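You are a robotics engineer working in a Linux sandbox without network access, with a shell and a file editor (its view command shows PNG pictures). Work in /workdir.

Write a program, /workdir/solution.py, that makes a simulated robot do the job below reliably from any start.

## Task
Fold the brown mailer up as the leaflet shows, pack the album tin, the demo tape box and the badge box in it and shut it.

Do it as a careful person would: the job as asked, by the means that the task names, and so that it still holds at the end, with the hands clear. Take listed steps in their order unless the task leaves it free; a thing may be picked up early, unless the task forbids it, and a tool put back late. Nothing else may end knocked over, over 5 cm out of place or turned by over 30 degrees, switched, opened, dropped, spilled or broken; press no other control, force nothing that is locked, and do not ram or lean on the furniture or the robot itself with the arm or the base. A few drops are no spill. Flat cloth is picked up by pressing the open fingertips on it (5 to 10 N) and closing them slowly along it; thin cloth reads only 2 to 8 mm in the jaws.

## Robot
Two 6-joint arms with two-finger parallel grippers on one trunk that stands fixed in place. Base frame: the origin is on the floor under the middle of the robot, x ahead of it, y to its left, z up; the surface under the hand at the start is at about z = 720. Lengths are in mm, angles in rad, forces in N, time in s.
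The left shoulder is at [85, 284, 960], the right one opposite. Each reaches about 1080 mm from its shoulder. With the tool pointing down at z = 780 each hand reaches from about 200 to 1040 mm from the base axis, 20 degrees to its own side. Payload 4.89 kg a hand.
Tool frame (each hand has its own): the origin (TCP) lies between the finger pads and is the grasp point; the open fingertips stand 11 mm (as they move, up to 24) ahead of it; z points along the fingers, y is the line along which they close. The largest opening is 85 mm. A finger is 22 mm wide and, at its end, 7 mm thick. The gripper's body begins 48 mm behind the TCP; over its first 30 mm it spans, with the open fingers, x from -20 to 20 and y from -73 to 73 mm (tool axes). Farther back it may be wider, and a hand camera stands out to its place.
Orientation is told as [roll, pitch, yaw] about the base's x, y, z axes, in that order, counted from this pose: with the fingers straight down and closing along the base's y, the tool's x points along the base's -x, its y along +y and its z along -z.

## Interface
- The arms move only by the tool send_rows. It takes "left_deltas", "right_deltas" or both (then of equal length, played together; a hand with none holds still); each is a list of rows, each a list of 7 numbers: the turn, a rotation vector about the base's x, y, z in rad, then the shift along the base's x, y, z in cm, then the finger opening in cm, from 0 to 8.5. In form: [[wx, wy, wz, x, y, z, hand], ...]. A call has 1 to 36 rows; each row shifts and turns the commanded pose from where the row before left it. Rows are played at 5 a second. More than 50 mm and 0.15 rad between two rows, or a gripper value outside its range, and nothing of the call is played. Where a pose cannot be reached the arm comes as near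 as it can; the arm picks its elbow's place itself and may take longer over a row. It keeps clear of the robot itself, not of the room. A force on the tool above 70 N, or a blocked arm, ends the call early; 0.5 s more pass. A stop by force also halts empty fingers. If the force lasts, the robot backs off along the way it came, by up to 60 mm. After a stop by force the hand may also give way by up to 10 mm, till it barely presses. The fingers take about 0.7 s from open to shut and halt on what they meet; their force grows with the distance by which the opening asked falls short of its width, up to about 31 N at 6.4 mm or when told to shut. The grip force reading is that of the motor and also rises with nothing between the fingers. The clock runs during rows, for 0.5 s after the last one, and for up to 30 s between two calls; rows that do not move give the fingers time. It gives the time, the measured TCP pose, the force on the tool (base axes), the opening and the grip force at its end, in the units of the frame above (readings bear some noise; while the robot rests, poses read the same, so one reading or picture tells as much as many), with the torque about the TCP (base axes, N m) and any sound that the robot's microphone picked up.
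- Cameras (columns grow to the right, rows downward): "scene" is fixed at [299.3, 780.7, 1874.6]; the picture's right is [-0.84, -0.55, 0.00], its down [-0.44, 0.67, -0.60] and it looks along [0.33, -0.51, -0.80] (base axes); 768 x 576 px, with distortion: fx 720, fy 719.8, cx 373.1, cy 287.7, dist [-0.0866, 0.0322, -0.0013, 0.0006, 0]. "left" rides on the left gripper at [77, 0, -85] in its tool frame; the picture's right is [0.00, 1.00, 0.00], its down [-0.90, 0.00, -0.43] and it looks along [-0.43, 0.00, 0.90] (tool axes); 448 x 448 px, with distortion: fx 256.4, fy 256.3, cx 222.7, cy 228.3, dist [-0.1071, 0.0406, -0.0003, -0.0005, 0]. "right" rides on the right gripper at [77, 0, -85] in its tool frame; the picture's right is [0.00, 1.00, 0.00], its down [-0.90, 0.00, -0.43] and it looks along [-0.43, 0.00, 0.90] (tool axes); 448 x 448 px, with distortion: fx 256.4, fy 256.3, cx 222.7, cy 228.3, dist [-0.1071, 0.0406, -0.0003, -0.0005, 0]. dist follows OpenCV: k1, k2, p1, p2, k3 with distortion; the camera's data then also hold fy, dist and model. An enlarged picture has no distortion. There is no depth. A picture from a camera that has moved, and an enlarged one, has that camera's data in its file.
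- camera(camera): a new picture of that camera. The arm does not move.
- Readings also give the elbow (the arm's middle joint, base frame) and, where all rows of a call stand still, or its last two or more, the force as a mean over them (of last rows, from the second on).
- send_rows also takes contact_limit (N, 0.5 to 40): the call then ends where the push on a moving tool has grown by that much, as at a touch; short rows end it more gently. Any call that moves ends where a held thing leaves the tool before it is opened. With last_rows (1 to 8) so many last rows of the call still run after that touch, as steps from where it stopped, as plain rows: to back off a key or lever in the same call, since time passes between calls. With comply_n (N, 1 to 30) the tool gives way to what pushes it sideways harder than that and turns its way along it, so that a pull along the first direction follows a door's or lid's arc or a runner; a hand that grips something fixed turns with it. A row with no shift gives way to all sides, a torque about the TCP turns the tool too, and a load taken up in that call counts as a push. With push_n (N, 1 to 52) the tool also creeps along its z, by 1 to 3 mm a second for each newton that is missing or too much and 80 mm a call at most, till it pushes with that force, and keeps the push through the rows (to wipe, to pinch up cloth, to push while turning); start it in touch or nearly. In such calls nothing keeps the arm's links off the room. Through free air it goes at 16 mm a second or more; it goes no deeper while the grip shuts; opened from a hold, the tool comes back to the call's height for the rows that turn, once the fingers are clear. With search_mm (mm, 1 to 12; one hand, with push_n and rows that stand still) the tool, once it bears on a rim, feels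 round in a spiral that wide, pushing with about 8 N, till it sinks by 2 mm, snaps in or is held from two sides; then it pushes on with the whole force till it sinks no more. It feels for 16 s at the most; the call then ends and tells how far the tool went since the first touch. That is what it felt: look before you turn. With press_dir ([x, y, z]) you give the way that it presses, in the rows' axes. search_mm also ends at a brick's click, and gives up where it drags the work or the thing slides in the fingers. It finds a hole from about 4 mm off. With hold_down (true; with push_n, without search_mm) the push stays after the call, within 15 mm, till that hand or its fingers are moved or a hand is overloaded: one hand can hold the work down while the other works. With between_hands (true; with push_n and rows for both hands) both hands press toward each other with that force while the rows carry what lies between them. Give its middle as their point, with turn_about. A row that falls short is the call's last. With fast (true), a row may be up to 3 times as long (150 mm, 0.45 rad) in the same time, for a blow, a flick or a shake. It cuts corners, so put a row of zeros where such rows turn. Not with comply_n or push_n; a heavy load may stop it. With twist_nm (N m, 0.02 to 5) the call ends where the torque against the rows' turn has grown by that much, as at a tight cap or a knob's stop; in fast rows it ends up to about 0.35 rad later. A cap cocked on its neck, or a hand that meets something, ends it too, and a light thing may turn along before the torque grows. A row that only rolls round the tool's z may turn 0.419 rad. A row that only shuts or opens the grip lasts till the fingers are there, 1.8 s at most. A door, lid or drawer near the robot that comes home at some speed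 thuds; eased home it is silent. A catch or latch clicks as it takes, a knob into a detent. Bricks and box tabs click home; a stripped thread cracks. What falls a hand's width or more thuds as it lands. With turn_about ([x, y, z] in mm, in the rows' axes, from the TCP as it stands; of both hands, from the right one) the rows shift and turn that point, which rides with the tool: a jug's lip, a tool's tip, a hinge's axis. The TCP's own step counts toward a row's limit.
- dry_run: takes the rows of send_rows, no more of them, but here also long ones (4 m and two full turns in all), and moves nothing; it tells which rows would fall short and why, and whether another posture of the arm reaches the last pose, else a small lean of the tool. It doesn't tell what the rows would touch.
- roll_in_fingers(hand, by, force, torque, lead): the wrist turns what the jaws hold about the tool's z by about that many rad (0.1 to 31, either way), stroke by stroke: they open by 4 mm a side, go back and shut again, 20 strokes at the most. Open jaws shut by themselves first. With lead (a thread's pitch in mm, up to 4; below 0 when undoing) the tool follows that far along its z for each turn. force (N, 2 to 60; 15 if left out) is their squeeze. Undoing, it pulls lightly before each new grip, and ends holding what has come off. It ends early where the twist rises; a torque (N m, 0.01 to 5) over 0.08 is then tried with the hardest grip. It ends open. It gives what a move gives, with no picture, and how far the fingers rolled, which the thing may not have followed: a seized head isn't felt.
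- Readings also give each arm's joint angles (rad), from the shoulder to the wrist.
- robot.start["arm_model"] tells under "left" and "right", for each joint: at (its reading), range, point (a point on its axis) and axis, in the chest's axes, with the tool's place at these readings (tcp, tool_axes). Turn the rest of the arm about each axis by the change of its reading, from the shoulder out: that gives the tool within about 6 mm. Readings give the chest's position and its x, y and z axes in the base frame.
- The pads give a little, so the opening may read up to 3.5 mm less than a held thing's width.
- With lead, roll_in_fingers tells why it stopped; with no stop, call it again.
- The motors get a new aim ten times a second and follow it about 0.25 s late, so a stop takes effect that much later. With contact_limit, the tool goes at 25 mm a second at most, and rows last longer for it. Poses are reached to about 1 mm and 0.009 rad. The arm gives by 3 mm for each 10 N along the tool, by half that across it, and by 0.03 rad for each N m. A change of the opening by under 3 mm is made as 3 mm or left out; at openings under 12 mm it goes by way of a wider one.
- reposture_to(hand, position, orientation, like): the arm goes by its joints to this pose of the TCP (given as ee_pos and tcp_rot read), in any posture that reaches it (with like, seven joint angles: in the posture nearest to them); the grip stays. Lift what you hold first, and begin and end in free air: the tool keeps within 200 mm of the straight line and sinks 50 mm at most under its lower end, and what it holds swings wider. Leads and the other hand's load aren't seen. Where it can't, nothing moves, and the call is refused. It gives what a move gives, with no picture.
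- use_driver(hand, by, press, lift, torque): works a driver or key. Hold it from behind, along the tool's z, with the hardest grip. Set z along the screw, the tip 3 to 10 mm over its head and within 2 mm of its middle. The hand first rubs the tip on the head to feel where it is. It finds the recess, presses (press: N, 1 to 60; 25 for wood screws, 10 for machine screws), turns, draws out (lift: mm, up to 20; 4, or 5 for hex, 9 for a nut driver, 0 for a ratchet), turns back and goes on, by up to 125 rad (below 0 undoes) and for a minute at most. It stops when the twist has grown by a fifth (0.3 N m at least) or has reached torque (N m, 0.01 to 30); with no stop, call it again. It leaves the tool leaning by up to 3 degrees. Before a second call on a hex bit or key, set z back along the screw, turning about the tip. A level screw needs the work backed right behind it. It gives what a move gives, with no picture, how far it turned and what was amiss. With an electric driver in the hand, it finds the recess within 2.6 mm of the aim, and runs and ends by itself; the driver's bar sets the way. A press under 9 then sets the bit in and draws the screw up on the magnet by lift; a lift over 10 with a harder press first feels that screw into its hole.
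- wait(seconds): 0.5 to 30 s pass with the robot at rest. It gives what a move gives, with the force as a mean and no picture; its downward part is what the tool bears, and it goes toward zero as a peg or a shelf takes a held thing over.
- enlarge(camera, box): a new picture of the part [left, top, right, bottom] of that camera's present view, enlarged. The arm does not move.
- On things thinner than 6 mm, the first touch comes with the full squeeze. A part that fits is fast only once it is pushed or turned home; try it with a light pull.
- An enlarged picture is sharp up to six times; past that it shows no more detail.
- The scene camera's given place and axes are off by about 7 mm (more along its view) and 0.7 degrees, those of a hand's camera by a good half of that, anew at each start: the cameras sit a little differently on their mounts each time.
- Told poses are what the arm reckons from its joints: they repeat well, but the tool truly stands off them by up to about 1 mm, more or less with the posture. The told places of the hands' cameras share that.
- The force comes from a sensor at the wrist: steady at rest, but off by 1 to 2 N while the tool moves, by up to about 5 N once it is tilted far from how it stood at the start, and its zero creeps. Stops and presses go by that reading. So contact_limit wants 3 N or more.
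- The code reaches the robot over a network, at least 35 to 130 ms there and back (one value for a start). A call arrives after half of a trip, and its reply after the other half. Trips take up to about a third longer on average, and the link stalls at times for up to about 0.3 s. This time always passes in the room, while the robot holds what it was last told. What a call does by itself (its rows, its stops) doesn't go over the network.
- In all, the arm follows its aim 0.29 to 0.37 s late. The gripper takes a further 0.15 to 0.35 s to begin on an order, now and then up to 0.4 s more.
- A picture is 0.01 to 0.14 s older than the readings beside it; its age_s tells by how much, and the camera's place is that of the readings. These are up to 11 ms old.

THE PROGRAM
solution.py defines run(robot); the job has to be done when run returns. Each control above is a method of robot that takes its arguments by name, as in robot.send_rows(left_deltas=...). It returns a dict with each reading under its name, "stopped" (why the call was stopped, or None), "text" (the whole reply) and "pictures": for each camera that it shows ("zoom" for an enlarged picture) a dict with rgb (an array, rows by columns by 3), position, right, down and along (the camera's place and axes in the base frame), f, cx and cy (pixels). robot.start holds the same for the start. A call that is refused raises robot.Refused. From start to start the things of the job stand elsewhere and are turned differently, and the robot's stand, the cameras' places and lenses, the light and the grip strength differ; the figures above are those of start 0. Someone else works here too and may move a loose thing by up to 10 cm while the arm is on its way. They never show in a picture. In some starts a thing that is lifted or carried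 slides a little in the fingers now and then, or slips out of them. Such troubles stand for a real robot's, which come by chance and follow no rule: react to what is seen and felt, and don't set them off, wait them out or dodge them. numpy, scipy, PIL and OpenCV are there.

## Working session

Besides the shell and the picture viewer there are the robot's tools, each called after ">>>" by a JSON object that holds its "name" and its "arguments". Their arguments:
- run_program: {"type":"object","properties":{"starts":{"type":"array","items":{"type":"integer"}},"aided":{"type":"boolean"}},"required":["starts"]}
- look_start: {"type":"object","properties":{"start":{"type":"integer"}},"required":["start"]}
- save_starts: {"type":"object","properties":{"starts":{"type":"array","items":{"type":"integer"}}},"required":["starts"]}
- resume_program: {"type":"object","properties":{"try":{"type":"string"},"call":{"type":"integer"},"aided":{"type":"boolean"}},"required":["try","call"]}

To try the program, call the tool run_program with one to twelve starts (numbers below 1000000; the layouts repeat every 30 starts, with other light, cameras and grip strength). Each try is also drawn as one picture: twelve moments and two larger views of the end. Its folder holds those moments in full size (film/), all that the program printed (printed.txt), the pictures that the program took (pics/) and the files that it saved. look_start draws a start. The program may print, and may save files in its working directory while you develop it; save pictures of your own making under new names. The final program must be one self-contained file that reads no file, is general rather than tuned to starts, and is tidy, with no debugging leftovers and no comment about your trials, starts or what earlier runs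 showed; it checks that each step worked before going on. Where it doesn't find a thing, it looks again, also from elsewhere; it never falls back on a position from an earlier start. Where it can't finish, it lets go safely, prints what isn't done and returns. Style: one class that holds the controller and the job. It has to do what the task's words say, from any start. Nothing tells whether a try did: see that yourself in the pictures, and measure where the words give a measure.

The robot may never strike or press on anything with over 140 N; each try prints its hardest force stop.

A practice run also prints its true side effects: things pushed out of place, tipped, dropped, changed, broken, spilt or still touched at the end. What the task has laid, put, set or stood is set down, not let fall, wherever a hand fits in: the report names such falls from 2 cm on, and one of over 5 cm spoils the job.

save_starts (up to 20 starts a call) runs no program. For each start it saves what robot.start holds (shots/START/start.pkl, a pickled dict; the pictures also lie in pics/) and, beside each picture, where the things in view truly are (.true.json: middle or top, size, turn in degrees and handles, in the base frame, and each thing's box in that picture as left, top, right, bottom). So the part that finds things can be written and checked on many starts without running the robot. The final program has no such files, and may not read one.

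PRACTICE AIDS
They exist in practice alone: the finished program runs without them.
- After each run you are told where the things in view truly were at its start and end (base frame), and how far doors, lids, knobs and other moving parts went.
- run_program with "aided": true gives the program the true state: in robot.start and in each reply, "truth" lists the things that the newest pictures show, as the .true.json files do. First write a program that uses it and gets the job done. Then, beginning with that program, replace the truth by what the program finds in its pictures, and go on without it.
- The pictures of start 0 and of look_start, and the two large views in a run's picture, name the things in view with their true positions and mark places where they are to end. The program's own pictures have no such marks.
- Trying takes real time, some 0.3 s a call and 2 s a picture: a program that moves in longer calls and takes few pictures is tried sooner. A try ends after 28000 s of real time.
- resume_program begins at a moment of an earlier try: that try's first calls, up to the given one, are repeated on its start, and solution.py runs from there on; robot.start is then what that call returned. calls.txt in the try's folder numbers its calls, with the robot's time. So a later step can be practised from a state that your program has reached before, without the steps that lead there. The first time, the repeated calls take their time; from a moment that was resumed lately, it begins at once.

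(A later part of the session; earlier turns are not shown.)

```bash
cd /workdir; sed -n 740,1030p job.py; cat dev.py; cat mk.sh lg.sh side.py exp_full.py
```

```text
            span = inner - (94.7, np.interp(bend, (0, 80, 140, 160, 180), (43, 27, 15, 16, 21.5)))
            inner[0] -= np.interp(bend, (50, 90), (-1, 1.5))
            return jaws(*inner, max(22, np.degrees(np.arctan2(-span[0], span[1]))), min(85, np.linalg.norm(span)))

        clicks = self.clicks
        self.travel(hand, self.box @ tool((s * 230, 0, 140), -EZ, -EY))
        tipped = self.box @ turn(EY, -s * np.degrees(95 / (250 + pivot)), (-s * pivot, 0, 0))
        self.move({holder: [self.carry(tipped)], hand: [jaws(275, 70, 33, 0)]})
        self.go(hand, jaws(275, 34, 33, 0), jaws(220, 34, 33, 0))
        self.log("under")
        self.move({holder: [self.carry(self.box)], hand: [jaws(205, 55, 33, 0), jaws(175, 90, 26, 0), jaws(145, 116, 22, 0)]}, step=20)
        self.go(hand, *[jaws(145, 116, 22, opening) for opening in (20, 40, 60, 85, 85)])
        self.log("opened")
        self.go(hand, *[wedge(bend) for bend in range(6, 151, 6)], step=15)
        self.log("bend 150")
        for start in (150, 160, 170):
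            self.go(hand, *[wedge(start + more) for more in (2.5, 5, 7.5, 10)])
            self.log(f"bend {start + 10}")
        self.need(self.pinch(hand, 9), f"the {hand} wall does not fold")
        for _ in range(3):
            self.seat(hand)
            if self.clicks > clicks:
                return
        raise RuntimeError(f"the {hand} wall's tabs do not click home")

    @staticmethod
    def astride(hand, height):
        return tool((SIDE[hand] * 90.3, 0, height), -EZ, -EY)

    def seat(self, hand):
        """Pinches the double wall so that its tabs stand over their slots and pushes them home with the palm."""
        self.go(hand, (None, 15))
        self.go(hand, (self.box @ self.astride(hand, 33), None))
        self.go(hand, (None, 0))
        self.go(hand, (self.box @ self.astride(hand, 17), None), step=6)
        self.log("palm")
        self.go(hand, (self.box @ self.astride(hand, 33), None), (None, 15))
        self.go(hand, (self.box @ self.astride(hand, 18), None), step=3, contact_limit=16)
        self.log("palm open")
        self.fly(hand, (self.box @ self.astride(hand, 45), 20))
        self.log("seated")

    # Packing

    def pack_all(self):
        """Stacks the items in the box, those first that the right hand can take upright."""
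        self.gate()
        order = sorted(ITEMS, key=lambda name: name not in self.items or not self.choose_grasp(name, ())[2])
        for level, name in enumerate(order):
            self.pack(name, level)
            self.log("packed")

    def gate(self, opening=None):
        """The right hand's way point between the items and the box, clear of the lid."""
        self.travel("right", self.box @ tool((235, -20, 130), -EZ, -EY), opening)

    def pack(self, name, level):
        """Brings an item into the box. One that lies too far for an upright grip is first put down beside the box."""
        for _ in range(6):
            grasp, width, upright = self.pick(name)
            self.gate()
            if not self.holds("right", width):
                continue
            if not upright:
                self.items[name] = rigid(self.items[name][:3, :3], apply(self.box, (200, -10, 0)))
                self.travel("right", shift(z=40) @ self.items[name] @ grasp, None, 90)
                self.set_down(self.items[name] @ grasp, width, 20)
                continue
            self.insist(f"the {name} does not go into the box", self.stow, name, width, level)
            self.gate(85)
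            if inside(self.find_box(), name, self.box, level):
                del self.items[name]
                return
        raise RuntimeError(f"the {name} does not get into the box")

    def stow(self, name, width, level):
        """Sets the item down in the box, allowing for how it sits in the fingers. Tells whether the hand is empty then."""
        self.find_box()
        self.rest("left", height=290)
        place = self.box @ tool((0, 4, 6), -EZ, -EY, (0, 0, reach(width)))
        self.travel("right", shift(z=100) @ place, None, 130)
        pose = spot(self.look("right"), name, 111)
        self.seen_item(name, pose)
        if pose is not None and self.holds("right", width):
            place = place @ shift(x=-within(self.pose["right"], pose[:3, 3])[0])
            self.go("right", (shift(z=100) @ place, None))
        above = 25 + 22 * level
        if self.holds("right", width) and self.go("right", (shift(z=above) @ place, None), step=5, contact_limit=6):
            self.lift("right", 80)
            self.gate()
            return False
        self.set_down(place, width, above)
        return True

    def choose_grasp(self, name, failed):
        """The best pinch for the right hand: its pose in the item's frame, its width and whether it is upright."""
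        item, size = self.items[name], ITEMS[name]
        others = {other: pose for other, pose in self.items.items() if other != name}
        body = np.array([(0, -55, -40), (0, 55, -40), (0, -45, -75), (0, 45, -75), CAMERA, (0, 0, -130), (0, 0, -190), (0, 0, -250)])
        girth = np.array([20, 20, 22, 22, 24, 42, 42, 55])
        choices = []
        for quarter, tilt, skew, camera, short in product(range(4), range(0, 51, 10), (0, -12, 12, -22, 22), (-1, 1), (0, 1)):
            length, width = size[::-1] if quarter % 2 else size
            if width + 0.8 * abs(skew) > 76 or (camera < 0 and tilt > 20) or (not tilt and (skew or short)):
                continue
            tip = (-short * (length / 2 - 16) + 8 * sin(tilt), 0, 3 + 11 * sin(tilt))
            grasp = turn(EZ, 90 * quarter + skew) @ tool(tip, (sin(tilt), 0, -cos(tilt)), camera * EX, (0, 0, reach(width)))
            T = item @ grasp
            stretch, roll = posture("right", T)
            cost = tilt + abs(skew) + 8 * short + (width - size[1]) + abs(roll) / 20
            cost += 20 * max(0, stretch - 804) + 20 * max(0, abs(roll) - 160)
            cost += 25 * sum(abs(T[:3, 1] @ earlier[:3, 1]) > 0.9 for earlier in failed)
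            points = np.array([apply(shift(z=z) @ T, body) for z in (0, 50, 100)])
            gap = np.minimum(box_gap(within(self.box, points), (0, 0, 38), (95, 63, 38)),
                             box_gap(within(self.box, points), (0, 85, 165), (146, 25, 95)))
            if self.ball is not None:
                gap = np.minimum(gap, box_gap(points, self.ball, (25, 25, 50)))
            cost += 3 * max(0, 8 - (gap - girth).min())
            fingers = apply(T, [(x, y * (width / 2 + 14), reach(width)) for x in (-11, 11) for y in (-1, 1)])
            for other, pose in others.items():
                cost += 5 * max(0, 8 - box_gap(within(pose, fingers), (0, 0, 0), (*np.divide(ITEMS[other], 2), 20)).min())
            choices.append((cost, grasp, width, not tilt))
        return min(choices, key=lambda choice: choice[0])[1:]

    def aside(self, T):
        """The pose moved out to the right, till the hand passes the lid."""
        x, y, _ = within(self.box, T[:3, 3])
        return shift(*(self.box[:3, 0] * (max(0, 270 - x) if y > 10 else 0))) @ T

    def pick(self, name):
        """Looks at the item from just over it, grips it and lifts it. Gives what choose_grasp gave."""
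        failed = []
        for attempt in range(8):
            if name not in self.items:
                self.need(self.survey([name]), f"the {name} is not to be seen")
                self.gate()
            grasp, width, upright = self.choose_grasp(name, failed)
            over = shift(z=70) @ self.items[name] @ grasp
            self.travel("right", self.aside(over), 85, 130)
            self.fly("right", (over, None))
            pose = spot(self.look("right"), name)
            self.seen_item(name, pose)
            if pose is not None:
                pose = pose @ turn(EZ, 180 * (pose[:3, 0] @ self.items[name][:3, 0] < 0))
                stayed, self.items[name] = near(pose, self.items[name], 15, 10), pose
                if stayed and self.take(pose @ grasp, width):
                    return grasp, width, upright
                failed = [*failed, pose @ grasp] if stayed else []
            else:
                self.go("right", (self.aside(over), None))
                self.need(self.survey([name]), f"the {name} is not to be seen")
                self.gate()
        raise RuntimeError(f"the {name} cannot be gripped")

    def take(self, grip, width):
        """Comes down on an item, grips and lifts it, and tells whether it is held."""
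        opening = 85 if grip[2, 2] > -0.99 else min(85, width + 18)
        self.go("right", (shift(z=50) @ grip, opening), (shift(z=22) @ grip, None))
        if self.go("right", (grip, None), step=5, contact_limit=6) or not self.pinch("right", width):
            self.go("right", (None, opening))
        over = shift(z=100) @ grip
        self.go("right", (over, None), (self.aside(over), None), step=30)
        self.log("lifted")
        return self.grip["right"] == 0 and self.holds("right", width)

    def set_down(self, pose, width, above):
        """Lowers the item toward `pose`, slowly from `above` it on, and lets it go where it touches."""
        if self.holds("right", width):
            self.go("right", (shift(z=above) @ pose, None))
            self.go("right", (shift(z=-8) @ pose, None), step=4, contact_limit=4)
            self.log("set")
        self.go("right", (None, min(85, width + 14)))
        self.lift("right", 110)

    # The lid

    def fold_lid(self):
        self.insist("the tuck flap cannot be bent", self.bend_flap)
        for hand in ("right", "left"):
            self.insist(f"the {hand} wing does not fold", self.fold_wing, hand)

    def bend_flap(self):
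        """The right hand holds the box by its wall while the left one bends the tuck flap over."""
        self.rest("left", height=290)
        hold = self.box @ shift(y=-28) @ self.astride("right", 55)
        self.travel("right", shift(z=60) @ hold, 60)
        bent = not self.go("right", (hold, None), contact_limit=6) and self.pinch("right", 9)
        if bent:
            if self.take_flap("left", 78, 6):
                way = ((76, 25), (70, 45), (62, 65), (55, 85), (50, 102), (48, 116), (48, 116), (56, 95), (66, 72), (75, 54))
                self.go("left", *[(self.flap_grip("left", *angles), None) for angles in way])
                self.log("flap rest")
            bent = self.holds("left", 3)
            self.let_go("left", 60, 90)
        self.let_go("right", 40, 70)
        self.rest("right", 0)
        self.find_box()
        return bent

    def flap_grip(self, hand, lean, angle):
        s = SIDE[hand]
        return self.box @ flap(lean, angle) @ tool((s * 25, 298, 1.5), (-s * sin(28), -cos(28), 0), s * EX)

    def take_flap(self, hand, lean, angle):
        grip = self.flap_grip(hand, lean, angle)
        self.travel(hand, grip @ shift(z=-75), 75, 200)
        self.go(hand, (grip, None))
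        return self.pinch(hand, 3)

    def fold_wing(self, hand):
        """The other hand holds the lid by its flap while this one bends the wing over."""
        s, holder = SIDE[hand], OTHER[hand]

        def stick(angle, off=(0, 0, 0)):
            T = turn((0, -s, 0), angle, (82.2 * s, 0, 1.5))
            skew = np.interp(angle, (0, 180), (-5, 35))
            z = (-s * cos(28) * cos(skew), -sin(28), -cos(28) * sin(skew))
            return self.box @ lid(89, 75) @ shift(*off) @ poke(apply(T, (s * 126, 189, 0)), -T[:3, 2], z, EZ), 0

        self.rest("left", 0, 290)
        held = self.take_flap(holder, 75, 54)
        if held:
            self.travel(hand, *stick(-20, (s * 80, 20, 0)), 150)
            self.go(hand, *[stick(a) for a in (*range(-20, 141, 20), 155, 170, 177, 181, 181)])
            self.log("wing")
            self.go(hand, *[stick(a) for a in (160, 135, 110, 80)], stick(80, (s * 80, 20, 0)))
            self.log("wing rest")
            self.rest(hand)
        self.let_go(holder, 60, 90)
        self.rest("right", 0)
        view = self.find_box()
        return held and not shows(view, FLAT_WINGS[s * FLAT_WINGS[:, 0, 0] > 0], self.box @ lid(89, 77))

    def shut(self):
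        self.crease_lid()
        self.insist("the lid does not stay shut", self.tuck)

    def crease_lid(self):
        """Bends the lid over with upright fingertips on its fold to the flap, where they do not push the box along."""
        def tip(lean, height=0):
            T = flap(lean, np.interp(lean, (77, 120), (56, 66)))
            fold, edge = apply(T, (0, 254, 1.5)), apply(T, (0, 272, 0))
            y = np.interp(lean, (110, 135), (edge[1] + 11, fold[1] - 4))
            return self.box @ tool((-10, y, max(edge[2], fold[2] + 2) + height), -EZ, -EY, (0, 0, reach(0))), 0

        self.travel("left", *tip(66, 25), 270)
        self.go("left", *[tip(lean) for lean in (*range(70, 167, 6), *range(158, 125, -8))], tip(126, 50))
        self.log("forward (128,56)")

    def tuck(self):
        """The left hand steers the flap in while the right one backs the box; then the right one shuts the lid."""
        def backstop(*off):
            z = (-cos(42) * cos(24), -cos(42) * sin(24), -sin(42))
            return self.box @ shift(*off) @ poke((25, 64, 35), EY, z, -EY), 0

        def wedge(lean, angle, away=0):
            """One fingertip on the lid and one on the flap."""
            radius = np.interp(lean, (148, 157), (43, 38))
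            on_lid, on_flap = apply(flap(lean, 0), (-10, 254 - radius, 0)), apply(flap(lean, angle), (-10, 254 + radius, 0))
            opening = np.linalg.norm(on_lid - on_flap)
            T = tool((on_lid + on_flap) / 2, np.cross(on_lid - on_flap, EX), -EX, (0, 0, reach(opening) + away))
            return self.box @ T, opening

        def stick(lean, down=0):
            T = lid(90, lean)
            return self.box @ shift(z=-down) @ poke(apply(T, (52, 228, 0)), -T[:3, 2], (-0.55, 0, -0.85), -EY), 0

        self.go("right", backstop(60, 25, 70), backstop(10, 15, 15), backstop())
        self.travel("left", *wedge(128, 56, 45))
        self.go("left", wedge(130, 58))
        self.go("left", *[wedge(*angles) for angles in ((134, 72), (138, 86), (140, 100), (141, 114), (141, 114))], step=8, spin=0.07)
        self.log("bent (141,114)")
        self.go("left", *[wedge(*angles) for angles in ((147, 114), (152, 112), (157, 108))], step=8, spin=0.07)
        self.log("bent (157,108)")
        self.go("right", backstop(10, 15, 15), backstop(50, 20, 110), stick(145), stick(153), stick(159))
        self.let_go("left", self.grip["left"] + 10, 70)
        self.log("left")
        self.go("right", *[stick(lean) for lean in range(162, 178, 3)])
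        self.log("lowered")
        self.go("right", stick(180, 3), step=2, contact_limit=15)
        self.log(f"pressed {self.last['right_ee_pos']}")
        self.lift("right", 90)
        self.rest("right")
        view = self.look_from("left", self.box @ tool((0, 45, 290), -EZ, -EY), 250)
        self.log("shut")
        return self.locate([view], RIM, step=2) and shows(view, SHUT_LID, self.box)


import pickle, inspect
CHEAT = False
SHORT = {'front wall':'F','back wall':'B','left front ear':'lfe','right front ear':'rfe','left back ear':'lbe','right back ear':'rbe','left outer wall':'Lo','right outer wall':'Ro','left wall top':'Lt','right wall top':'Rt','left inner wall':'Li','right inner wall':'Ri','lid':'lid','left lid wing':'lw','right lid wing':'rw','tuck flap':'tk'}
class Dev(Job):
    def __init__(s, robot):
        s.truth = {}; s.seen = {}; super().__init__(robot); s.f = open('log.txt', 'w'); s.note(robot.start)
        s.n = 0
        if STATE:
            for k, v in pickle.loads(bytes.fromhex(STATE)).items(): setattr(s, k, v)
    def note(s, r):
        s.n = getattr(s, 'n', 0) + 1
        for t in r.get('truth', None) or []: s.truth[t['name']] = t
        if r.get('stopped') and hasattr(s, 'f'): print('   STOP', r['stopped'][:150], file=s.f, flush=True)
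        if hasattr(s, 'f'):
            for l in r.get('text', '').split('\n'):
                if any(w in l for w in ('sound', 'short', 'heard')): print('   |', l[:150], file=s.f, flush=True)
        return super().note(r)
    def truebox(s):
        t = s.truth['brown mailer']; return shift(t['centre'][0], t['centre'][1], 720) @ turn(EZ, t['yaw'])
    def log(s, tag=''):
        r = s.last; o = f"#{s.n} {tag} t{r['t']:.0f}"; B = getattr(s, 'box', np.eye(4)); Bi = np.linalg.inv(B)
        fm = lambda v: ','.join(f'{x:.0f}' for x in v)
        for h in HANDS:
            T = s.measured(h); F = B[:3, :3].T @ r[h + '_wrist_force']
            e = np.linalg.norm(T[:3, 3] - s.pose[h][:3, 3])
            if np.linalg.norm(F) > 2.5: o += f" {h[0].upper()}F[{fm(F)}]"
            if e > 1.5: o += f" {h[0].upper()}err{e:.0f}"
            if abs(r[h + '_width'] - s.grip[h]) > (2 if s.grip[h] else 3.5) or (s.grip[h] < 30 and .3 < r[h + '_width'] < 2.2): o += f" {h[0].upper()}w{r[h+'_width']:.1f}"
        for t in r.get('truth', []):
            if t['name'] == 'brown mailer':
                o += f" M[{fm(apply(Bi, t['centre']))}],{t['yaw']:.0f},{t['tilt']}"
            if t['name'] in ITEMS:
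                p = apply(Bi, t['centre']).round()
                if np.abs(p - s.seen.get(t['name'], 0)).max() > 1.5: o += f" {t['name'][:5]}[{fm(p)}],{t['yaw']:.0f},{t['tilt']}"; s.seen[t['name']] = p
            k = SHORT.get(t['name'][13:])
            if k and abs(t['now'] - s.seen.get(k, 0)) > 0.9: o += f" {k}={t['now']:.0f}"; s.seen[k] = t['now']
        print(o, file=s.f, flush=True)
        with open('states.txt', 'a') as g: print(s.n, pickle.dumps({k: v for k, v in vars(s).items() if k not in ('robot', 'last', 'f', 'sc')}).hex(), file=g)
    def err(s, pose, t):
        d = within(pose, t['centre']); a = t['yaw'] - np.degrees(np.arctan2(pose[1, 0], pose[0, 0]))
        return f"err[{d[0]:.1f},{d[1]:.1f}] {(a + 90) % 180 - 90:.1f}"
    def seen_pose(s, pose, text):
        t = s.truth.get('brown mailer')
        print(f'   see #{s.n}', pose[:2, 3].round(), text, s.err(pose, t) if t else '', file=s.f, flush=True)
    def seen_item(s, name, pose):
        t = s.truth.get(name)
        print(f'   item #{s.n}', name, None if pose is None else (pose[:2, 3].round(), s.err(pose, t) if t else ''), file=s.f, flush=True)
    def look(s, hand):
        v = super().look(hand); s.n += 1; s.pics = getattr(s, 'pics', 0) + 1
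        import sys
        raw = {k: v[k] for k in v if k != 'rgb'}; raw['rgb'] = np.nan_to_num(v['rgb'] - 8).astype(np.uint8)
        raw.update(box=s.box, truth=dict(s.truth) if 'truth' in s.last else {}, caller=[f.function for f in inspect.stack()[1:5]])
        pickle.dump(raw, open(f'view_{s.n:03d}.pkl', 'wb'))
        return v
    def locate(s, views, model, *a, **k):
        ok = super().locate(views, model, *a, **k)
        if model is RIM and CHEAT and 'truth' in s.last: s.box = s.truebox(); return True
        return ok
    def bad(s, **k):
        return any(not lo <= s.seen.get(n, 0) <= hi for n, (lo, hi) in k.items())
    def shot(s, cam='scene', at=(0, 30, 60), half=170):
        if cam != 'scene': return s.note(s.robot.camera(camera=cam))
        if not hasattr(s, 'sc'):
            s.sc = s.robot.start['pictures'].get('scene') or s.note(s.robot.camera(camera='scene'))['pictures']['scene']
        c = s.sc
        q = np.array([c['right'], c['down'], c['along']]) @ (apply(s.box, at) - c['position'])
        u, v = c['f'] * q[0] / q[2] + c['cx'], c['f'] * q[1] / q[2] + c['cy']; k = half * c['f'] / q[2]
        return s.note(s.robot.enlarge(camera='scene', box=[int(max(0,u - k * 4 / 3)), int(max(0,v - k)), int(min(767,u + k * 4 / 3)), int(min(575,v + k))]))


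cat job.py dev.py exp.py > solution.py
if [ -n "$1" ]; then echo "STATE = '$(grep "^$2 " runs/$1*/states.txt | tail -1 | cut -d' ' -f2)'" >> solution.py; else echo "STATE = ''" >> solution.py; fi
# usage: sh lg.sh RUN START [from-pattern]
sed -E 's/ (album|demo |badge)\[[^ ]*//g; s/STOP stopped in row ([0-9]+) \((.).*hand\): (.{30}).*/STOP \1 \2 \3/' runs/$1_start$2/log.txt | cut -c1-190 | sed -n "/${3:-.}/,\$p"
import sys,glob,pickle,re
for d in sorted(glob.glob('runs/'+sys.argv[1])):
    L=open(d+'/log.txt').read().split('\n'); cur={}; o=''; k=0
    for l in L:
        for a,b in re.findall(r' (\w+)=(-?\d+)',l): cur[a]=b
        M=re.search(r'M\[[^\]]*\],-?\d+,\d+',l); M=M.group(0) if M else ''
        H='R' if k==0 else 'L'
        if ' level ' in l: o+=f" {M}"
        if ' pinch right' in l and not o: o=f"g{l.split()[4]}"
        if ' opened ' in l: o+=f" |{H} F{cur['F']} B{cur['B']} e{cur.get(H.lower()+'fe')},{cur.get(H.lower()+'be')} {M}"
        if re.search(' bend 1[5678]0',l): o+=f" {cur[H+'t']}/{cur[H+'i']}"
        if 'bend 150' in l: o+=f"(F{cur['F']})"
        if re.search(' palm t',l): o+=f" p{cur[H+'t']}"
        if ' seated ' in l:
            o+=f" s{cur[H+'t']}"
            if int(cur[H+'t'])>78: k+=1; o+='\n          ' if k==1 else ''
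    print(d[5:].replace('_start','s').ljust(7),o)


def run(robot):
    Dev(robot).run()
```

```bash
cd /workdir; python3 side.py '04[367]_start*'; ls runs | tail -30
```

```text
043s10  g29.2 M[2,-2,2],-88,0 |R F87 B90 e85,89 M[1,-4,2],-88,0 92/56(F85) 94/66 86/80 69/109 p76 s87
           |L F88 B90 e87,87 M[0,-2,4],-88,0 100/50(F88) 100/60 95/68 69/110 p81 s90
043s4   
043s6   g17.1 M[-2,-2,1],-87,0 |R F87 B90 e85,89 M[-3,-4,2],-88,0 92/57(F85) 93/66 89/76 69/109 p79 s86
           |L F88 B90 e87,87 M[-0,-2,2],-87,0 100/49(F88) 100/60 97/66 69/108 p82 s89
043s7   g38.8 M[1,-1,2],-92,0 |R F87 B89 e85,89 M[1,-3,2],-91,0 83/66(F84) 88/73 70/106 70/109 p73 s86
           |L F88 B89 e86,88 M[1,-1,2],-91,0 100/50(F88) 100/61 92/72 70/108 p81 s90
043s8   g17.4 M[2,-1,2],-92,0 |R F87 B89 e86,90 M[1,-4,2],-92,0 96/54(F85) 97/61 96/67 70/107 p80 s87
           |L F88 B90 e87,88 M[0,-2,2],-92,0 100/49(F88) 100/58 97/66 72/102 p81 s87
043s9   g32.1 M[-2,-1,2],-87,0 |R F87 B90 e85,87 M[-3,-3,2],-88,0 91/58(F84) 93/67 88/78 70/108 p77 s87
           |L F88 B90 e87,88 M[0,-2,3],-87,0 99/49(F88) 99/59 96/68 70/107 p82 s90
046s0   g25.8 M[-0,-2,2],-88,0 |R F87 B88 e85,90 M[-0,-6,2],-88,0 85/67(F84) 89/70 84/83 69/108 p79 s86
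           |L F88 B89 e87,90 M[-0,-5,2],-89,0 100/48(F88) 100/60 89/77 70/107 p82 s90
046s10  g29.2 M[2,-1,2],-88,0 |R F87 B90 e85,89 M[1,-3,2],-88,0 90/61(F84) 92/68 87/80 69/108 p71 s86
           |L F88 B90 e87,89 M[-0,-3,2],-88,0 100/49(F88) 100/59 95/68 69/109 p76 s89
046s11  g26.9 M[-3,-2,2],-91,0 |R F87 B90 e85,88 M[-4,-4,2],-91,0 92/57(F85) 94/66 88/78 70/108 p71 s86
           |L F88 B90 e86,88 M[-1,0,2],-91,0 100/50(F88) 100/60 94/70 69/109 p80 s89
046s12  g22.1 M[-1,-0,2],-87,0 |R F86 B90 e85,89 M[-1,-4,2],-87,0 88/60(F84) 90/69 90/76 72/102 p77 s86
           |L F88 B90 e87,88 M[1,-1,3],-87,1 100/48(F88) 100/59 97/65 71/103 p82 s90
046s13  g20.7 M[1,-1,2],-89,0 |R F87 B89 e85,89 M[-0,-4,2],-89,0 90/59(F84) 92/68 90/74 70/108 p71 s86
           |L F88 B90 e87,88 M[1,-3,2],-89,0 99/49(F88) 99/60 97/66 94/70 p81 s88
046s14  g29.7 M[0,-1,1],-88,0 |R F87 B90 e85,87 M[-1,-3,1],-88,0 90/61(F84) 91/69 73/100 69/109 p71 s86
           |L F88 B91 e87,88 M[0,1,3],-88,0 99/49(F88) 99/58 91/73 70/106 p81 s90
046s15  g17.3 M[1,-3,2],-91,0 |R F87 B89 e85,90 M[0,-6,2],-92,0 87/62(F84) 90/70 88/78 72/101 p78 s86
           |L F88 B90 e87,88 M[0,-1,2],-92,0 99/48(F88) 99/58 98/65 73/100 p81 s89
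046s16  g22.7 M[0,-1,2],-88,0 |R F87 B89 e85,89 M[0,-4,1],-88,0 90/57(F84) 93/66 90/75 70/105 p78 s87
           |L F88 B89 e87,88 M[-1,-2,2],-88,0 99/50(F88) 99/59 97/65 70/106 p82 s90
046s17  g23.1 M[0,0,2],-87,0 |R F87 B90 e84,89 M[-1,-4,1],-88,0 72/76(F83) 74/85 74/95 69/108 p69 s65 p68 s65 p68 s64
046s18  g36.5 M[0,-1,2],-88,0 |R F87 B90 e86,88 M[-1,-3,2],-88,0 99/49(F86) 99/60 88/77 70/107 p80 s87
           |L F88 B90 e87,88 M[0,-2,2],-87,0 99/48(F88) 99/61 89/77 70/107 p81 s89
046s3   g19.0 M[1,-2,2],-88,0 |R F87 B89 e85,89 M[1,-5,2],-88,0 90/58(F84) 92/68 90/74 72/102 p77 s86
           |L F88 B89 e87,88 M[1,-2,2],-88,0 99/49(F88) 99/59 98/65 73/101 p82 s90
046s4   g16.0 M[0,-2,2],-87,0 |R F87 B88 e85,90 M[0,-5,1],-87,0 90/56(F84) 92/68 87/79 71/104 p80 s86
           |L F88 B90 e88,88 M[-0,-0,3],-87,1 98/48(F88) 98/60 94/69 69/109 p81 s90
047s0   g26.2 M[1,-2,2],-89,0 |R F87 B89 e89,90 M[0,-4,2],-89,0 99/51(F87) 99/60 90/75 70/107 p80 s87
           |L F88 B89 e87,90 M[1,-4,2],-88,0 100/50(F88) 98/60 84/83 70/108 p81 s90
047s12  g21.7 M[-1,-1,2],-88,0 |R F87 B89 e89,89 M[-1,-3,1],-88,0 99/49(F87) 99/60 97/66 94/69
047s14  g30.1 M[-0,-1,2],-88,0 |R F87 B90 e88,89 M[-1,-3,1],-88,0 99/49(F87) 99/61 87/80 69/109 p71 s87
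           |L F87 B90 e89,89 M[-0,-0,3],-88,1 99/50(F87) 99/59 87/79 69/108 p81 s89
047s15  g17.8 M[-0,-3,1],-91,0 |R F87 B89 e87,90 M[-1,-5,2],-91,0 99/48(F87) 99/59 97/65 95/68
047s17  g23.2 M[-1,-0,2],-87,0
047s18  g36.6
047s19  g33.6 M[2,-2,2],-88,0 |R F87 B89 e88,90 M[2,-4,1],-88,0 99/50(F87) 99/59 96/67 72/101 p81 s88
           |L F88 B90 e88,89 M[0,-2,2],-88,1 98/52(F88) 98/61 91/74 70/107 p81 s89
047s7   g38.9 M[1,-1,2],-91,0 |R F87 B90 e89,90 M[0,-4,2],-91,0 99/50(F87) 99/61 84/83 69/110 p80 s88
           |L F88 B89 e87,90 M[1,-3,2],-91,0 99/48(F88) 99/61 87/79 70/109 p81 s89
042_start2
042_start4
042_start5
043_start10
043_start4
043_start6
043_start7
043_start8
043_start9
044_start4
046_start0
046_start10
046_start11
046_start12
046_start13
046_start14
046_start15
046_start16
046_start17
046_start18
046_start3
046_start4
047_start0
047_start12
047_start14
047_start15
047_start17
047_start18
047_start19
047_start7
```

```bash
cd /workdir; sh lg.sh 047 12 'level' | head -60; echo; sh lg.sh 047 14 'level' | head -32
```

```text
#63 level t158 LF[2,2,-1] M[-1,-1,2],-88,0 F=84
#65 ear t166 RF[0,-4,1] M[-2,-2,2],-88,0 rbe=172 B=89 lid=-7 rw=-2 Ri=1
#66 ear rest t168 LF[2,1,-1] RF[-1,-3,0] M[-1,-2,2],-88,0 lid=-8 rbe=89
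#67 ear t173 M[-1,-7,2],-88,0 rfe=171 F=78 lid=-6 B=87
#68 ear rest t175 LF[2,1,-1] M[-1,-6,2],-88,0 rfe=89
#69 front rest t179 LF[3,1,-1] RF[-1,-3,0] M[-1,-1,2],-88,0 lid=-8 F=87 B=90
#72 under t186 LF[5,2,4] Lerr2 RF[-1,-2,2] M[-6,-3,37],-88,13 lid=-8 B=89
#74 opened t190 LF[2,1,2] RF[-1,-3,2] M[-1,-3,1],-88,0 Ri=5 Rt=5 Ro=63
#75 bend 150 t196 LF[2,1,3] M[-2,-3,1],-88,0 Ro=90 Ri=49 Rt=99 rfe=90
#76 bend 160 t198 LF[3,1,2] M[-1,-3,1],-88,0 Ri=60
#77 bend 170 t200 LF[4,0,2] RF[-3,1,-1] Rw25.9 M[1,-3,2],-88,0 Ri=66 Ro=89 Rt=97
#78 bend 180 t202 LF[5,1,3] RF[-5,1,1] Rerr2 Rw25.3 M[5,-3,4],-88,1 Ri=69 Rt=94
#79 pinch right 22.4 22.6 t203 LF[5,1,4] RF[-3,1,2] Rw22.4 M[5,-3,4],-87,1 Ri=81 Rt=86

#60 level t153 M[-0,-1,2],-88,0
#62 ear t162 LF[-2,-1,-1] RF[2,1,1] M[-0,-2,2],-88,0 rbe=172 lw=-0 lid=-8 rw=-3 Ri=1
#63 ear rest t164 LF[-1,-2,-2] M[-0,-2,2],-88,0 rbe=89 rw=-1
#64 ear t169 LF[-2,-3,-2] RF[2,2,1] M[-2,-7,2],-88,0 rfe=171 F=77 lid=-6 B=87
#65 ear rest t171 LF[-1,-2,-2] M[-1,-6,2],-88,0 rfe=88
#66 front rest t174 LF[-1,-2,-2] RF[0,1,2] M[-0,-1,2],-88,0 lid=-10 F=87 B=91
#69 under t182 LF[-0,-3,5] Lerr2 M[-6,-2,37],-88,13
#71 opened t186 LF[-2,-2,1] RF[3,2,1] M[-1,-3,1],-88,0 Ri=5 Rt=5 Ro=63 lid=-9 B=90
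#72 bend 150 t192 LF[-1,-2,1] M[-0,-2,1],-88,0 Ri=49 Ro=90 Rt=99 rfe=90
#73 bend 160 t194 LF[-3,-2,1] M[-1,-2,1],-88,0 Ri=61
#74 bend 170 t196 LF[-0,-2,1] Rw22.8 M[1,-3,2],-88,0 Ri=80 Ro=89 Rt=87
#75 bend 180 t198 LF[0,-3,2] RF[-2,1,-1] M[1,-3,2],-88,0 Ri=109 Rt=69
#76 pinch right 9.5 27.0 t200 LF[1,-3,2] Rw9.5 M[1,-3,2],-88,0 Rt=71
#80 palm t204 LF[0,-2,-2] RF[6,-9,29] Rerr16 Rw9.2 M[-0,-1,1],-88,0
   STOP 5 r the force on the tool changed 
   | heard: click, click
#82 palm open t208 LF[-1,-2,-2] RF[1,-1,3] M[-0,-1,1],-88,0 Ri=94 Rt=87
#83 seated t209 LF[-1,-2,-2] M[-0,-2,2],-88,0
#84 pinch right 9.2 35.0 t210 LF[1,-2,-2] RF[-3,0,1] Rw9.2 M[2,-3,2],-88,0
#88 ear t222 Rw9.2 M[2,-1,2],-88,0 lbe=171 Lt=1
#89 ear rest t224 Rw9.2 M[2,-2,2],-88,0 Li=1 lbe=89
#90 ear t229 Rw9.2 M[2,-3,2],-88,0 lfe=172
#91 ear rest t231 Rw9.2 M[2,-2,1],-88,0 lfe=89
#94 under t237 Rw9.2 M[5,-1,27],-88,15
#96 opened t241 LF[-1,-2,-2] Rw9.2 M[-0,-0,3],-88,1 Ro=90 Li=5 Lt=5 Lo=63
#97 bend 150 t248 LF[-1,-1,4] Lerr2 Rw9.2 M[1,0,2],-88,0 Li=50 Lo=90 Lt=99 lbe=90
#98 bend 160 t249 LF[-1,0,3] Rw9.2 M[1,0,2],-88,0 Li=59
#99 bend 170 t251 Lw22.8 Rw9.2 M[1,-1,2],-88,0 Li=79 Lo=89 Lt=87
#100 bend 180 t253 Lw11.6 Rw9.2 M[1,-1,2],-88,0 Li=108 Lt=69
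#101 pinch left 9.5 25.8 t254 Lw9.5 RF[1,0,3] Rw9.2 M[1,-1,3],-88,1 Li=106 Lt=74
   | heard: click, click
#105 palm t259 LF[3,-9,35] Lerr15 Lw9.2 RF[-3,2,0] Rw9.2 M[-0,-0,2],-88,0 Li=99 Lt=81
```

```bash
cd /workdir; sh lg.sh 047 15 'bend 150' | head; ls runs/047_start15; cat runs/047_start15/printed.txt | tail -30; tail -8 runs/047_start15/calls.txt | cut -c1-300; tail -8 runs/047_start12/calls.txt | cut -c1-300; sh lg.sh 046 13 'level' | sed -n 28,36p
```

```text
#73 bend 150 t193 LF[-3,1,-1] M[-1,-5,2],-91,0 Ri=48 Ro=90 Rt=99 rfe=90
#74 bend 160 t194 LF[-3,1,-2] M[-0,-5,2],-91,0 Ri=59
#75 bend 170 t196 LF[-2,1,-1] Rw26.0 M[1,-5,2],-91,0 Ri=65 Ro=89 Rt=97
#76 bend 180 t198 RF[-3,0,3] Rerr2 Rw25.2 M[5,-5,4],-91,1 Ri=68 Rt=95
#77 pinch right 25.2 19.8 t199 RF[-3,0,3] Rerr2 Rw25.2 M[6,-5,4],-91,1
calls.txt
film
film.png
log.txt
pics
printed.txt
solution.py
states.txt
view_003.pkl
view_005.pkl
view_007.pkl
view_009.pkl
view_012.pkl
view_014.pkl
view_017.pkl
view_023.pkl
view_025.pkl
view_027.pkl
view_034.pkl
view_039.pkl
Stopped: the right wall does not fold. Not done: the side walls, packing, the lid's flap and wings, shutting the lid.
74 194.4 s send_rows
75 196.5 s send_rows
76 198.0 s send_rows
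77 198.9 s send_rows
78 201.3 s send_rows
79 202.9 s send_rows
80 204.5 s send_rows
81 206.0 s send_rows
76 198.4 s send_rows
77 200.0 s send_rows
78 201.5 s send_rows
79 203.1 s send_rows
80 206.6 s send_rows
81 208.1 s send_rows
82 209.8 s send_rows
83 211.3 s send_rows
#99 bend 150 t245 Rw9.2 M[1,-3,2],-89,0 Li=49 Lo=90 lbe=90 Lt=99 lfe=90
#100 bend 160 t247 Rw9.2 M[1,-2,2],-89,0 Li=60
#101 bend 170 t248 LF[4,0,1] Lw26.0 RF[-3,0,1] Rerr2 Rw9.2 M[-1,-3,3],-89,0 Li=66 Lo=89 Lt=97
#102 bend 180 t250 LF[8,-0,0] Lerr3 Lw25.2 RF[-9,-0,1] Rerr4 Rw9.2 M[-3,-3,4],-89,1 Li=70 Lt=94
#103 pinch left 11.2 23.3 t251 Lw11.2 RF[-3,-0,2] Rw9.6 M[-0,-2,2],-89,0 Li=109 Lt=70
   | heard: click, click
#107 palm t256 LF[3,-9,34] Lerr15 Lw9.2 RF[-5,1,1] Rw9.6 M[-0,-3,2],-89,0 Li=99 Lt=81
   STOP 5 l the force on the tool changed 
#109 palm open t259 Rw9.2 M[1,-2,2],-89,0 Li=91 Lt=88
```

```bash
cd /workdir; sh lg.sh 047 18 'pressed'; cat runs/047_start18/printed.txt; echo; sh lg.sh 046 18 'pressed' | head -12; tail -12 runs/047_start18/calls.txt
```

```text
#38 pressed t105 LF[-0,-7,20] M[-1,0,1],-87,0
   see #39 [676. 255.] [134]/[165] err[-1.0,-0.9] 0.6
#43 front t117 LF[0,1,19] Lerr2 RF[10,-15,29] Rerr16 M[-1,2,1],-87,0 F=162 rfe=-79 lfe=-79
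#44 rest t120 LF[1,-1,21] Lerr2 M[-1,2,1],-87,0 rfe=-38 F=86 lfe=-38
#47 pinch right 3.2 36.6 t126 LF[1,-2,19] Lerr2 RF[-0,5,1] Rerr2 M[-1,2,1],-87,0 F=83
#50 rolled t136 M[22,5,11],-90,4 Ro=2 rbe=1
#52 pinch left 0.0 34.2 t141 M[21,4,11],-90,4
Stopped: the lid's wing is not in the fingers. Not done: the front and back walls, the side walls, packing, the lid's flap and wings, shutting the lid.

#38 pressed t105 LF[-0,-7,21] M[-1,-0,1],-87,0
   see #39 [676. 255.] [137]/[163] err[-1.1,-1.2] 0.6
#43 front t118 LF[-2,1,20] Lerr2 RF[9,-15,28] Rerr16 M[-1,2,1],-87,0 F=162 rfe=-79 lfe=-79
#44 rest t120 LF[-2,-2,21] Lerr2 M[-1,2,1],-87,0 rfe=-39 F=87 lfe=-39
#47 pinch right 3.2 36.5 t126 LF[-1,-2,20] Lerr2 RF[-1,5,1] M[0,2,1],-87,0 F=83
#50 rolled t136 M[11,-1,56],-88,22 Ro=10 Rt=5 Ri=4 rbe=1
#52 pinch left 2.7 36.7 t139 M[11,-1,56],-87,22
#53 back t144 LF[-2,-2,15] Lerr3 Rerr2 M[0,-2,2],-87,0 F=84 lid=-39 rw=1 lbe=-3 B=138 Ro=-1 rbe=-3
#57 pinch left 2.7 36.8 t150 M[0,-1,2],-87,1 lid=-10 B=91 rbe=-1 Rt=1 lbe=-1
   STOP 3 l the force on the tool changed 
#60 level t154 M[0,-1,2],-88,0
#62 ear t163 M[0,-1,2],-87,0 rbe=170 B=90 lid=-8 rw=-1 Ri=1
45 123.1 s send_rows
46 124.4 s send_rows
47 126.2 s send_rows
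48 128.1 s send_rows
49 134.1 s send_rows
50 135.8 s send_rows
51 138.0 s send_rows
52 140.6 s send_rows
53 142.1 s send_rows
54 143.7 s send_rows
55 145.8 s send_rows
56 147.4 s send_rows
```

View /workdir/runs/047_start18/film.png

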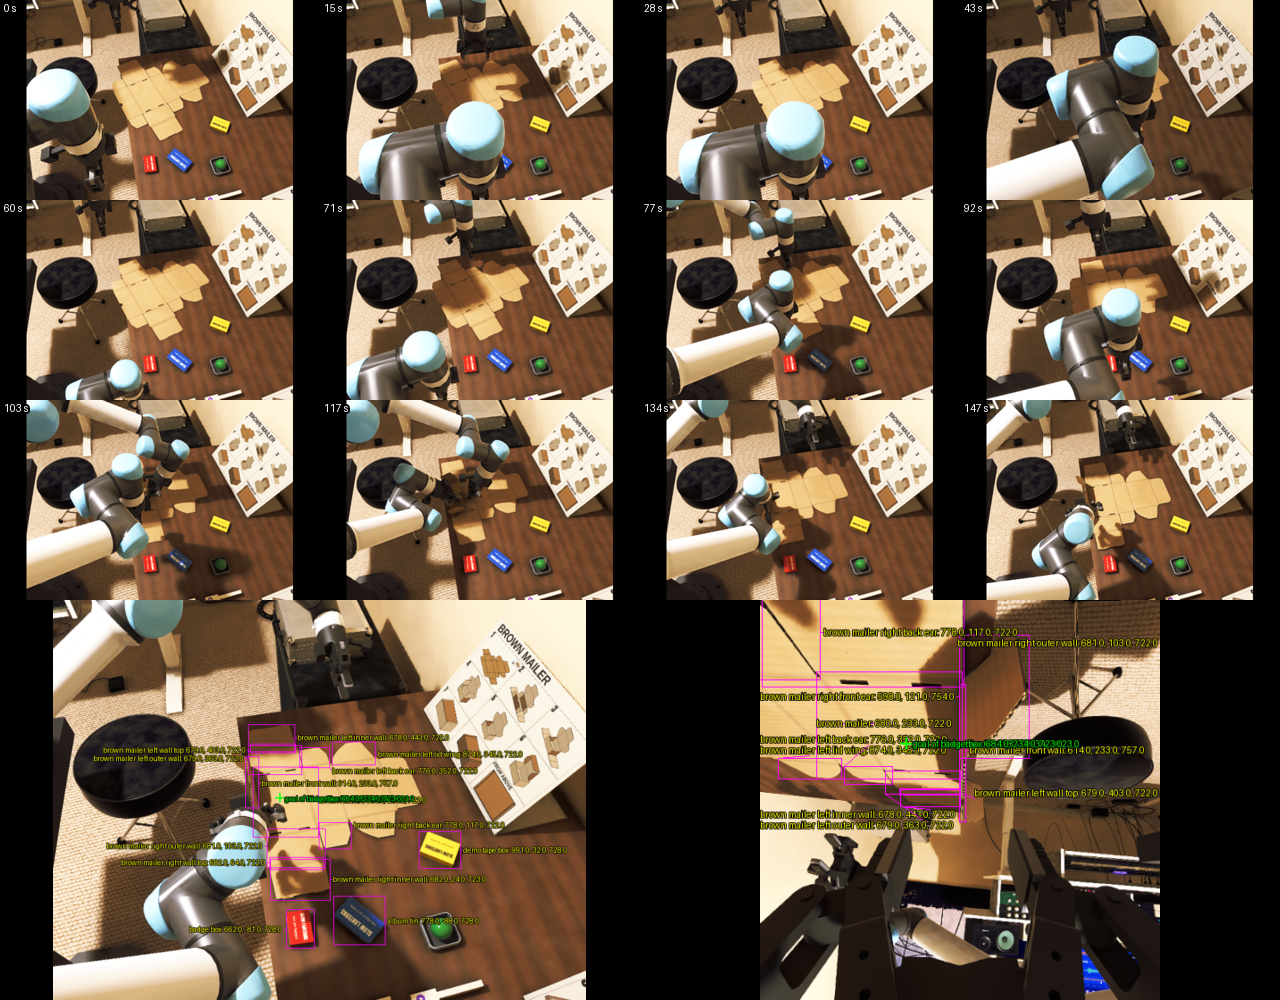

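```bash
cd /workdir; for d in runs/04[2367]_start*; do echo "$d: lifted $(grep -c ' lifted' $d/log.txt) set $(grep -c ' set t' $d/log.txt) packed $(grep -c ' packed' $d/log.txt) left-tool $(grep -c 'left the tool' $d/log.txt) $(grep -h ' rolled' $d/log.txt | grep -o 'M\[[^ ]*') $(grep -h ' under' $d/log.txt | grep -o 'M\[[^ ]*' | tr '\n' ' ') | $(tail -1 $d/printed.txt | cut -c1-50)"; done
```

```text
runs/042_start1: lifted 3 set 3 packed 3 left-tool 0 M[12,1,55],-89,22 M[-4,-2,34],-89,14 M[5,-3,27],-88,16  | The mailer is folded, packed and shut.
runs/042_start2: lifted 4 set 4 packed 3 left-tool 1 M[10,1,57],-89,22 M[-9,-3,37],-89,13 M[5,-2,28],-89,15  | The mailer is folded, packed and shut.
runs/042_start4: lifted 0 set 0 packed 0 left-tool 0   | Stopped: stopped in row 16 (left hand): the force 
runs/042_start5: lifted 5 set 5 packed 3 left-tool 2 M[13,-0,55],-88,21 M[-8,-3,36],-88,13 M[4,-3,28],-88,15  | The mailer is folded, packed and shut.
runs/043_start10: lifted 1 set 1 packed 0 left-tool 0 M[14,1,55],-88,22 M[-4,-2,37],-87,13 M[4,-2,28],-88,15  | Stopped: the album tin is not to be seen. Not done
runs/043_start4: lifted 0 set 0 packed 0 left-tool 0   | Stopped: the blank does not come to the table's ed
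runs/043_start6: lifted 4 set 4 packed 3 left-tool 1 M[11,-0,55],-87,22 M[-7,-4,36],-87,13 M[5,-1,27],-87,15  | The mailer is folded, packed and shut.
runs/043_start7: lifted 4 set 4 packed 3 left-tool 0 M[13,1,55],-92,22 M[-5,-2,37],-91,13 M[4,-1,27],-91,15  | The mailer is folded, packed and shut.
runs/043_start8: lifted 3 set 3 packed 3 left-tool 0 M[13,1,55],-93,22 M[-3,-3,36],-92,13 M[4,-2,26],-93,15  | The mailer is folded, packed and shut.
runs/043_start9: lifted 3 set 3 packed 3 left-tool 2 M[10,-1,56],-87,22 M[-8,-2,37],-87,13 M[4,-3,28],-87,15  | The mailer is folded, packed and shut.
runs/046_start0: lifted 2 set 1 packed 1 left-tool 1 M[12,1,56],-88,22 M[-5,-5,37],-88,13 M[4,-5,27],-88,16  | TypeError: can't multiply sequence by non-int of t
runs/046_start10: lifted 3 set 3 packed 3 left-tool 0 M[13,1,56],-88,22 M[-4,-3,37],-88,13 M[5,-3,27],-88,16  | The mailer is folded, packed and shut.
runs/046_start11: lifted 4 set 4 packed 3 left-tool 0 M[9,0,56],-91,22 M[-9,-3,37],-91,13 M[4,-1,27],-91,15  | The mailer is folded, packed and shut.
runs/046_start12: lifted 2 set 1 packed 1 left-tool 1 M[11,1,56],-87,22 M[-5,-3,38],-87,13 M[5,-3,26],-87,15  | TypeError: can't multiply sequence by non-int of t
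runs/046_start13: lifted 4 set 4 packed 3 left-tool 2 M[13,0,55],-89,22 M[-5,-4,37],-89,13 M[6,-3,26],-89,15  | The mailer is folded, packed and shut.
runs/046_start14: lifted 2 set 2 packed 2 left-tool 2 M[12,0,56],-88,22 M[-6,-1,37],-87,13 M[4,0,28],-88,16  | TypeError: can't multiply sequence by non-int of t
runs/046_start15: lifted 2 set 1 packed 1 left-tool 1 M[12,0,55],-91,22 M[-5,-5,36],-91,13 M[4,-2,27],-91,15  | TypeError: can't multiply sequence by non-int of t
runs/046_start16: lifted 4 set 4 packed 3 left-tool 1 M[12,1,54],-88,21 M[-5,-3,37],-88,13 M[4,-2,28],-88,16  | The mailer is folded, packed and shut.
runs/046_start17: lifted 0 set 0 packed 0 left-tool 1 M[12,1,56],-87,22 M[-5,-4,37],-87,13  | Stopped: the right wall's tabs do not click home. 
runs/046_start18: lifted 2 set 2 packed 2 left-tool 0 M[11,-1,56],-88,22 M[-7,-2,37],-87,13 M[4,-2,27],-87,15  | TypeError: can't multiply sequence by non-int of t
runs/046_start3: lifted 3 set 3 packed 3 left-tool 3 M[12,0,55],-88,22 M[-5,-4,37],-87,13 M[5,-2,26],-87,15  | The mailer is folded, packed and shut.
runs/046_start4: lifted 3 set 3 packed 3 left-tool 0 M[13,1,55],-87,22 M[-7,-5,36],-87,13 M[3,-1,27],-87,16  | The mailer is folded, packed and shut.
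runs/047_start0: lifted 4 set 4 packed 3 left-tool 0 M[12,1,55],-89,22 M[-4,-2,37],-89,13 M[4,-4,26],-89,15  | The mailer is folded, packed and shut.
runs/047_start12: lifted 0 set 0 packed 0 left-tool 0 M[11,1,56],-88,22 M[-6,-3,37],-88,13  | Stopped: the right wall does not fold. Not done: t
runs/047_start14: lifted 5 set 4 packed 3 left-tool 0 M[13,-1,56],-87,22 M[-6,-2,37],-88,13 M[5,-1,27],-88,15  | The mailer is folded, packed and shut.
runs/047_start15: lifted 0 set 0 packed 0 left-tool 1 M[12,0,56],-91,22 M[-5,-4,36],-91,13  | Stopped: the right wall does not fold. Not done: t
runs/047_start17: lifted 0 set 0 packed 0 left-tool 0 M[11,0,55],-87,22  | Stopped: the right arm does not get where it shoul
runs/047_start18: lifted 0 set 0 packed 0 left-tool 0 M[22,5,11],-90,4  | Stopped: the lid's wing is not in the fingers. Not
runs/047_start19: lifted 4 set 4 packed 3 left-tool 3 M[14,1,55],-88,22 M[-4,-3,37],-87,13 M[4,-2,27],-88,16  | The mailer is folded, packed and shut.
runs/047_start7: lifted 4 set 4 packed 3 left-tool 2 M[12,-1,55],-91,22 M[-5,-3,37],-91,13 M[5,-4,26],-91,15  | The mailer is folded, packed and shut.
```

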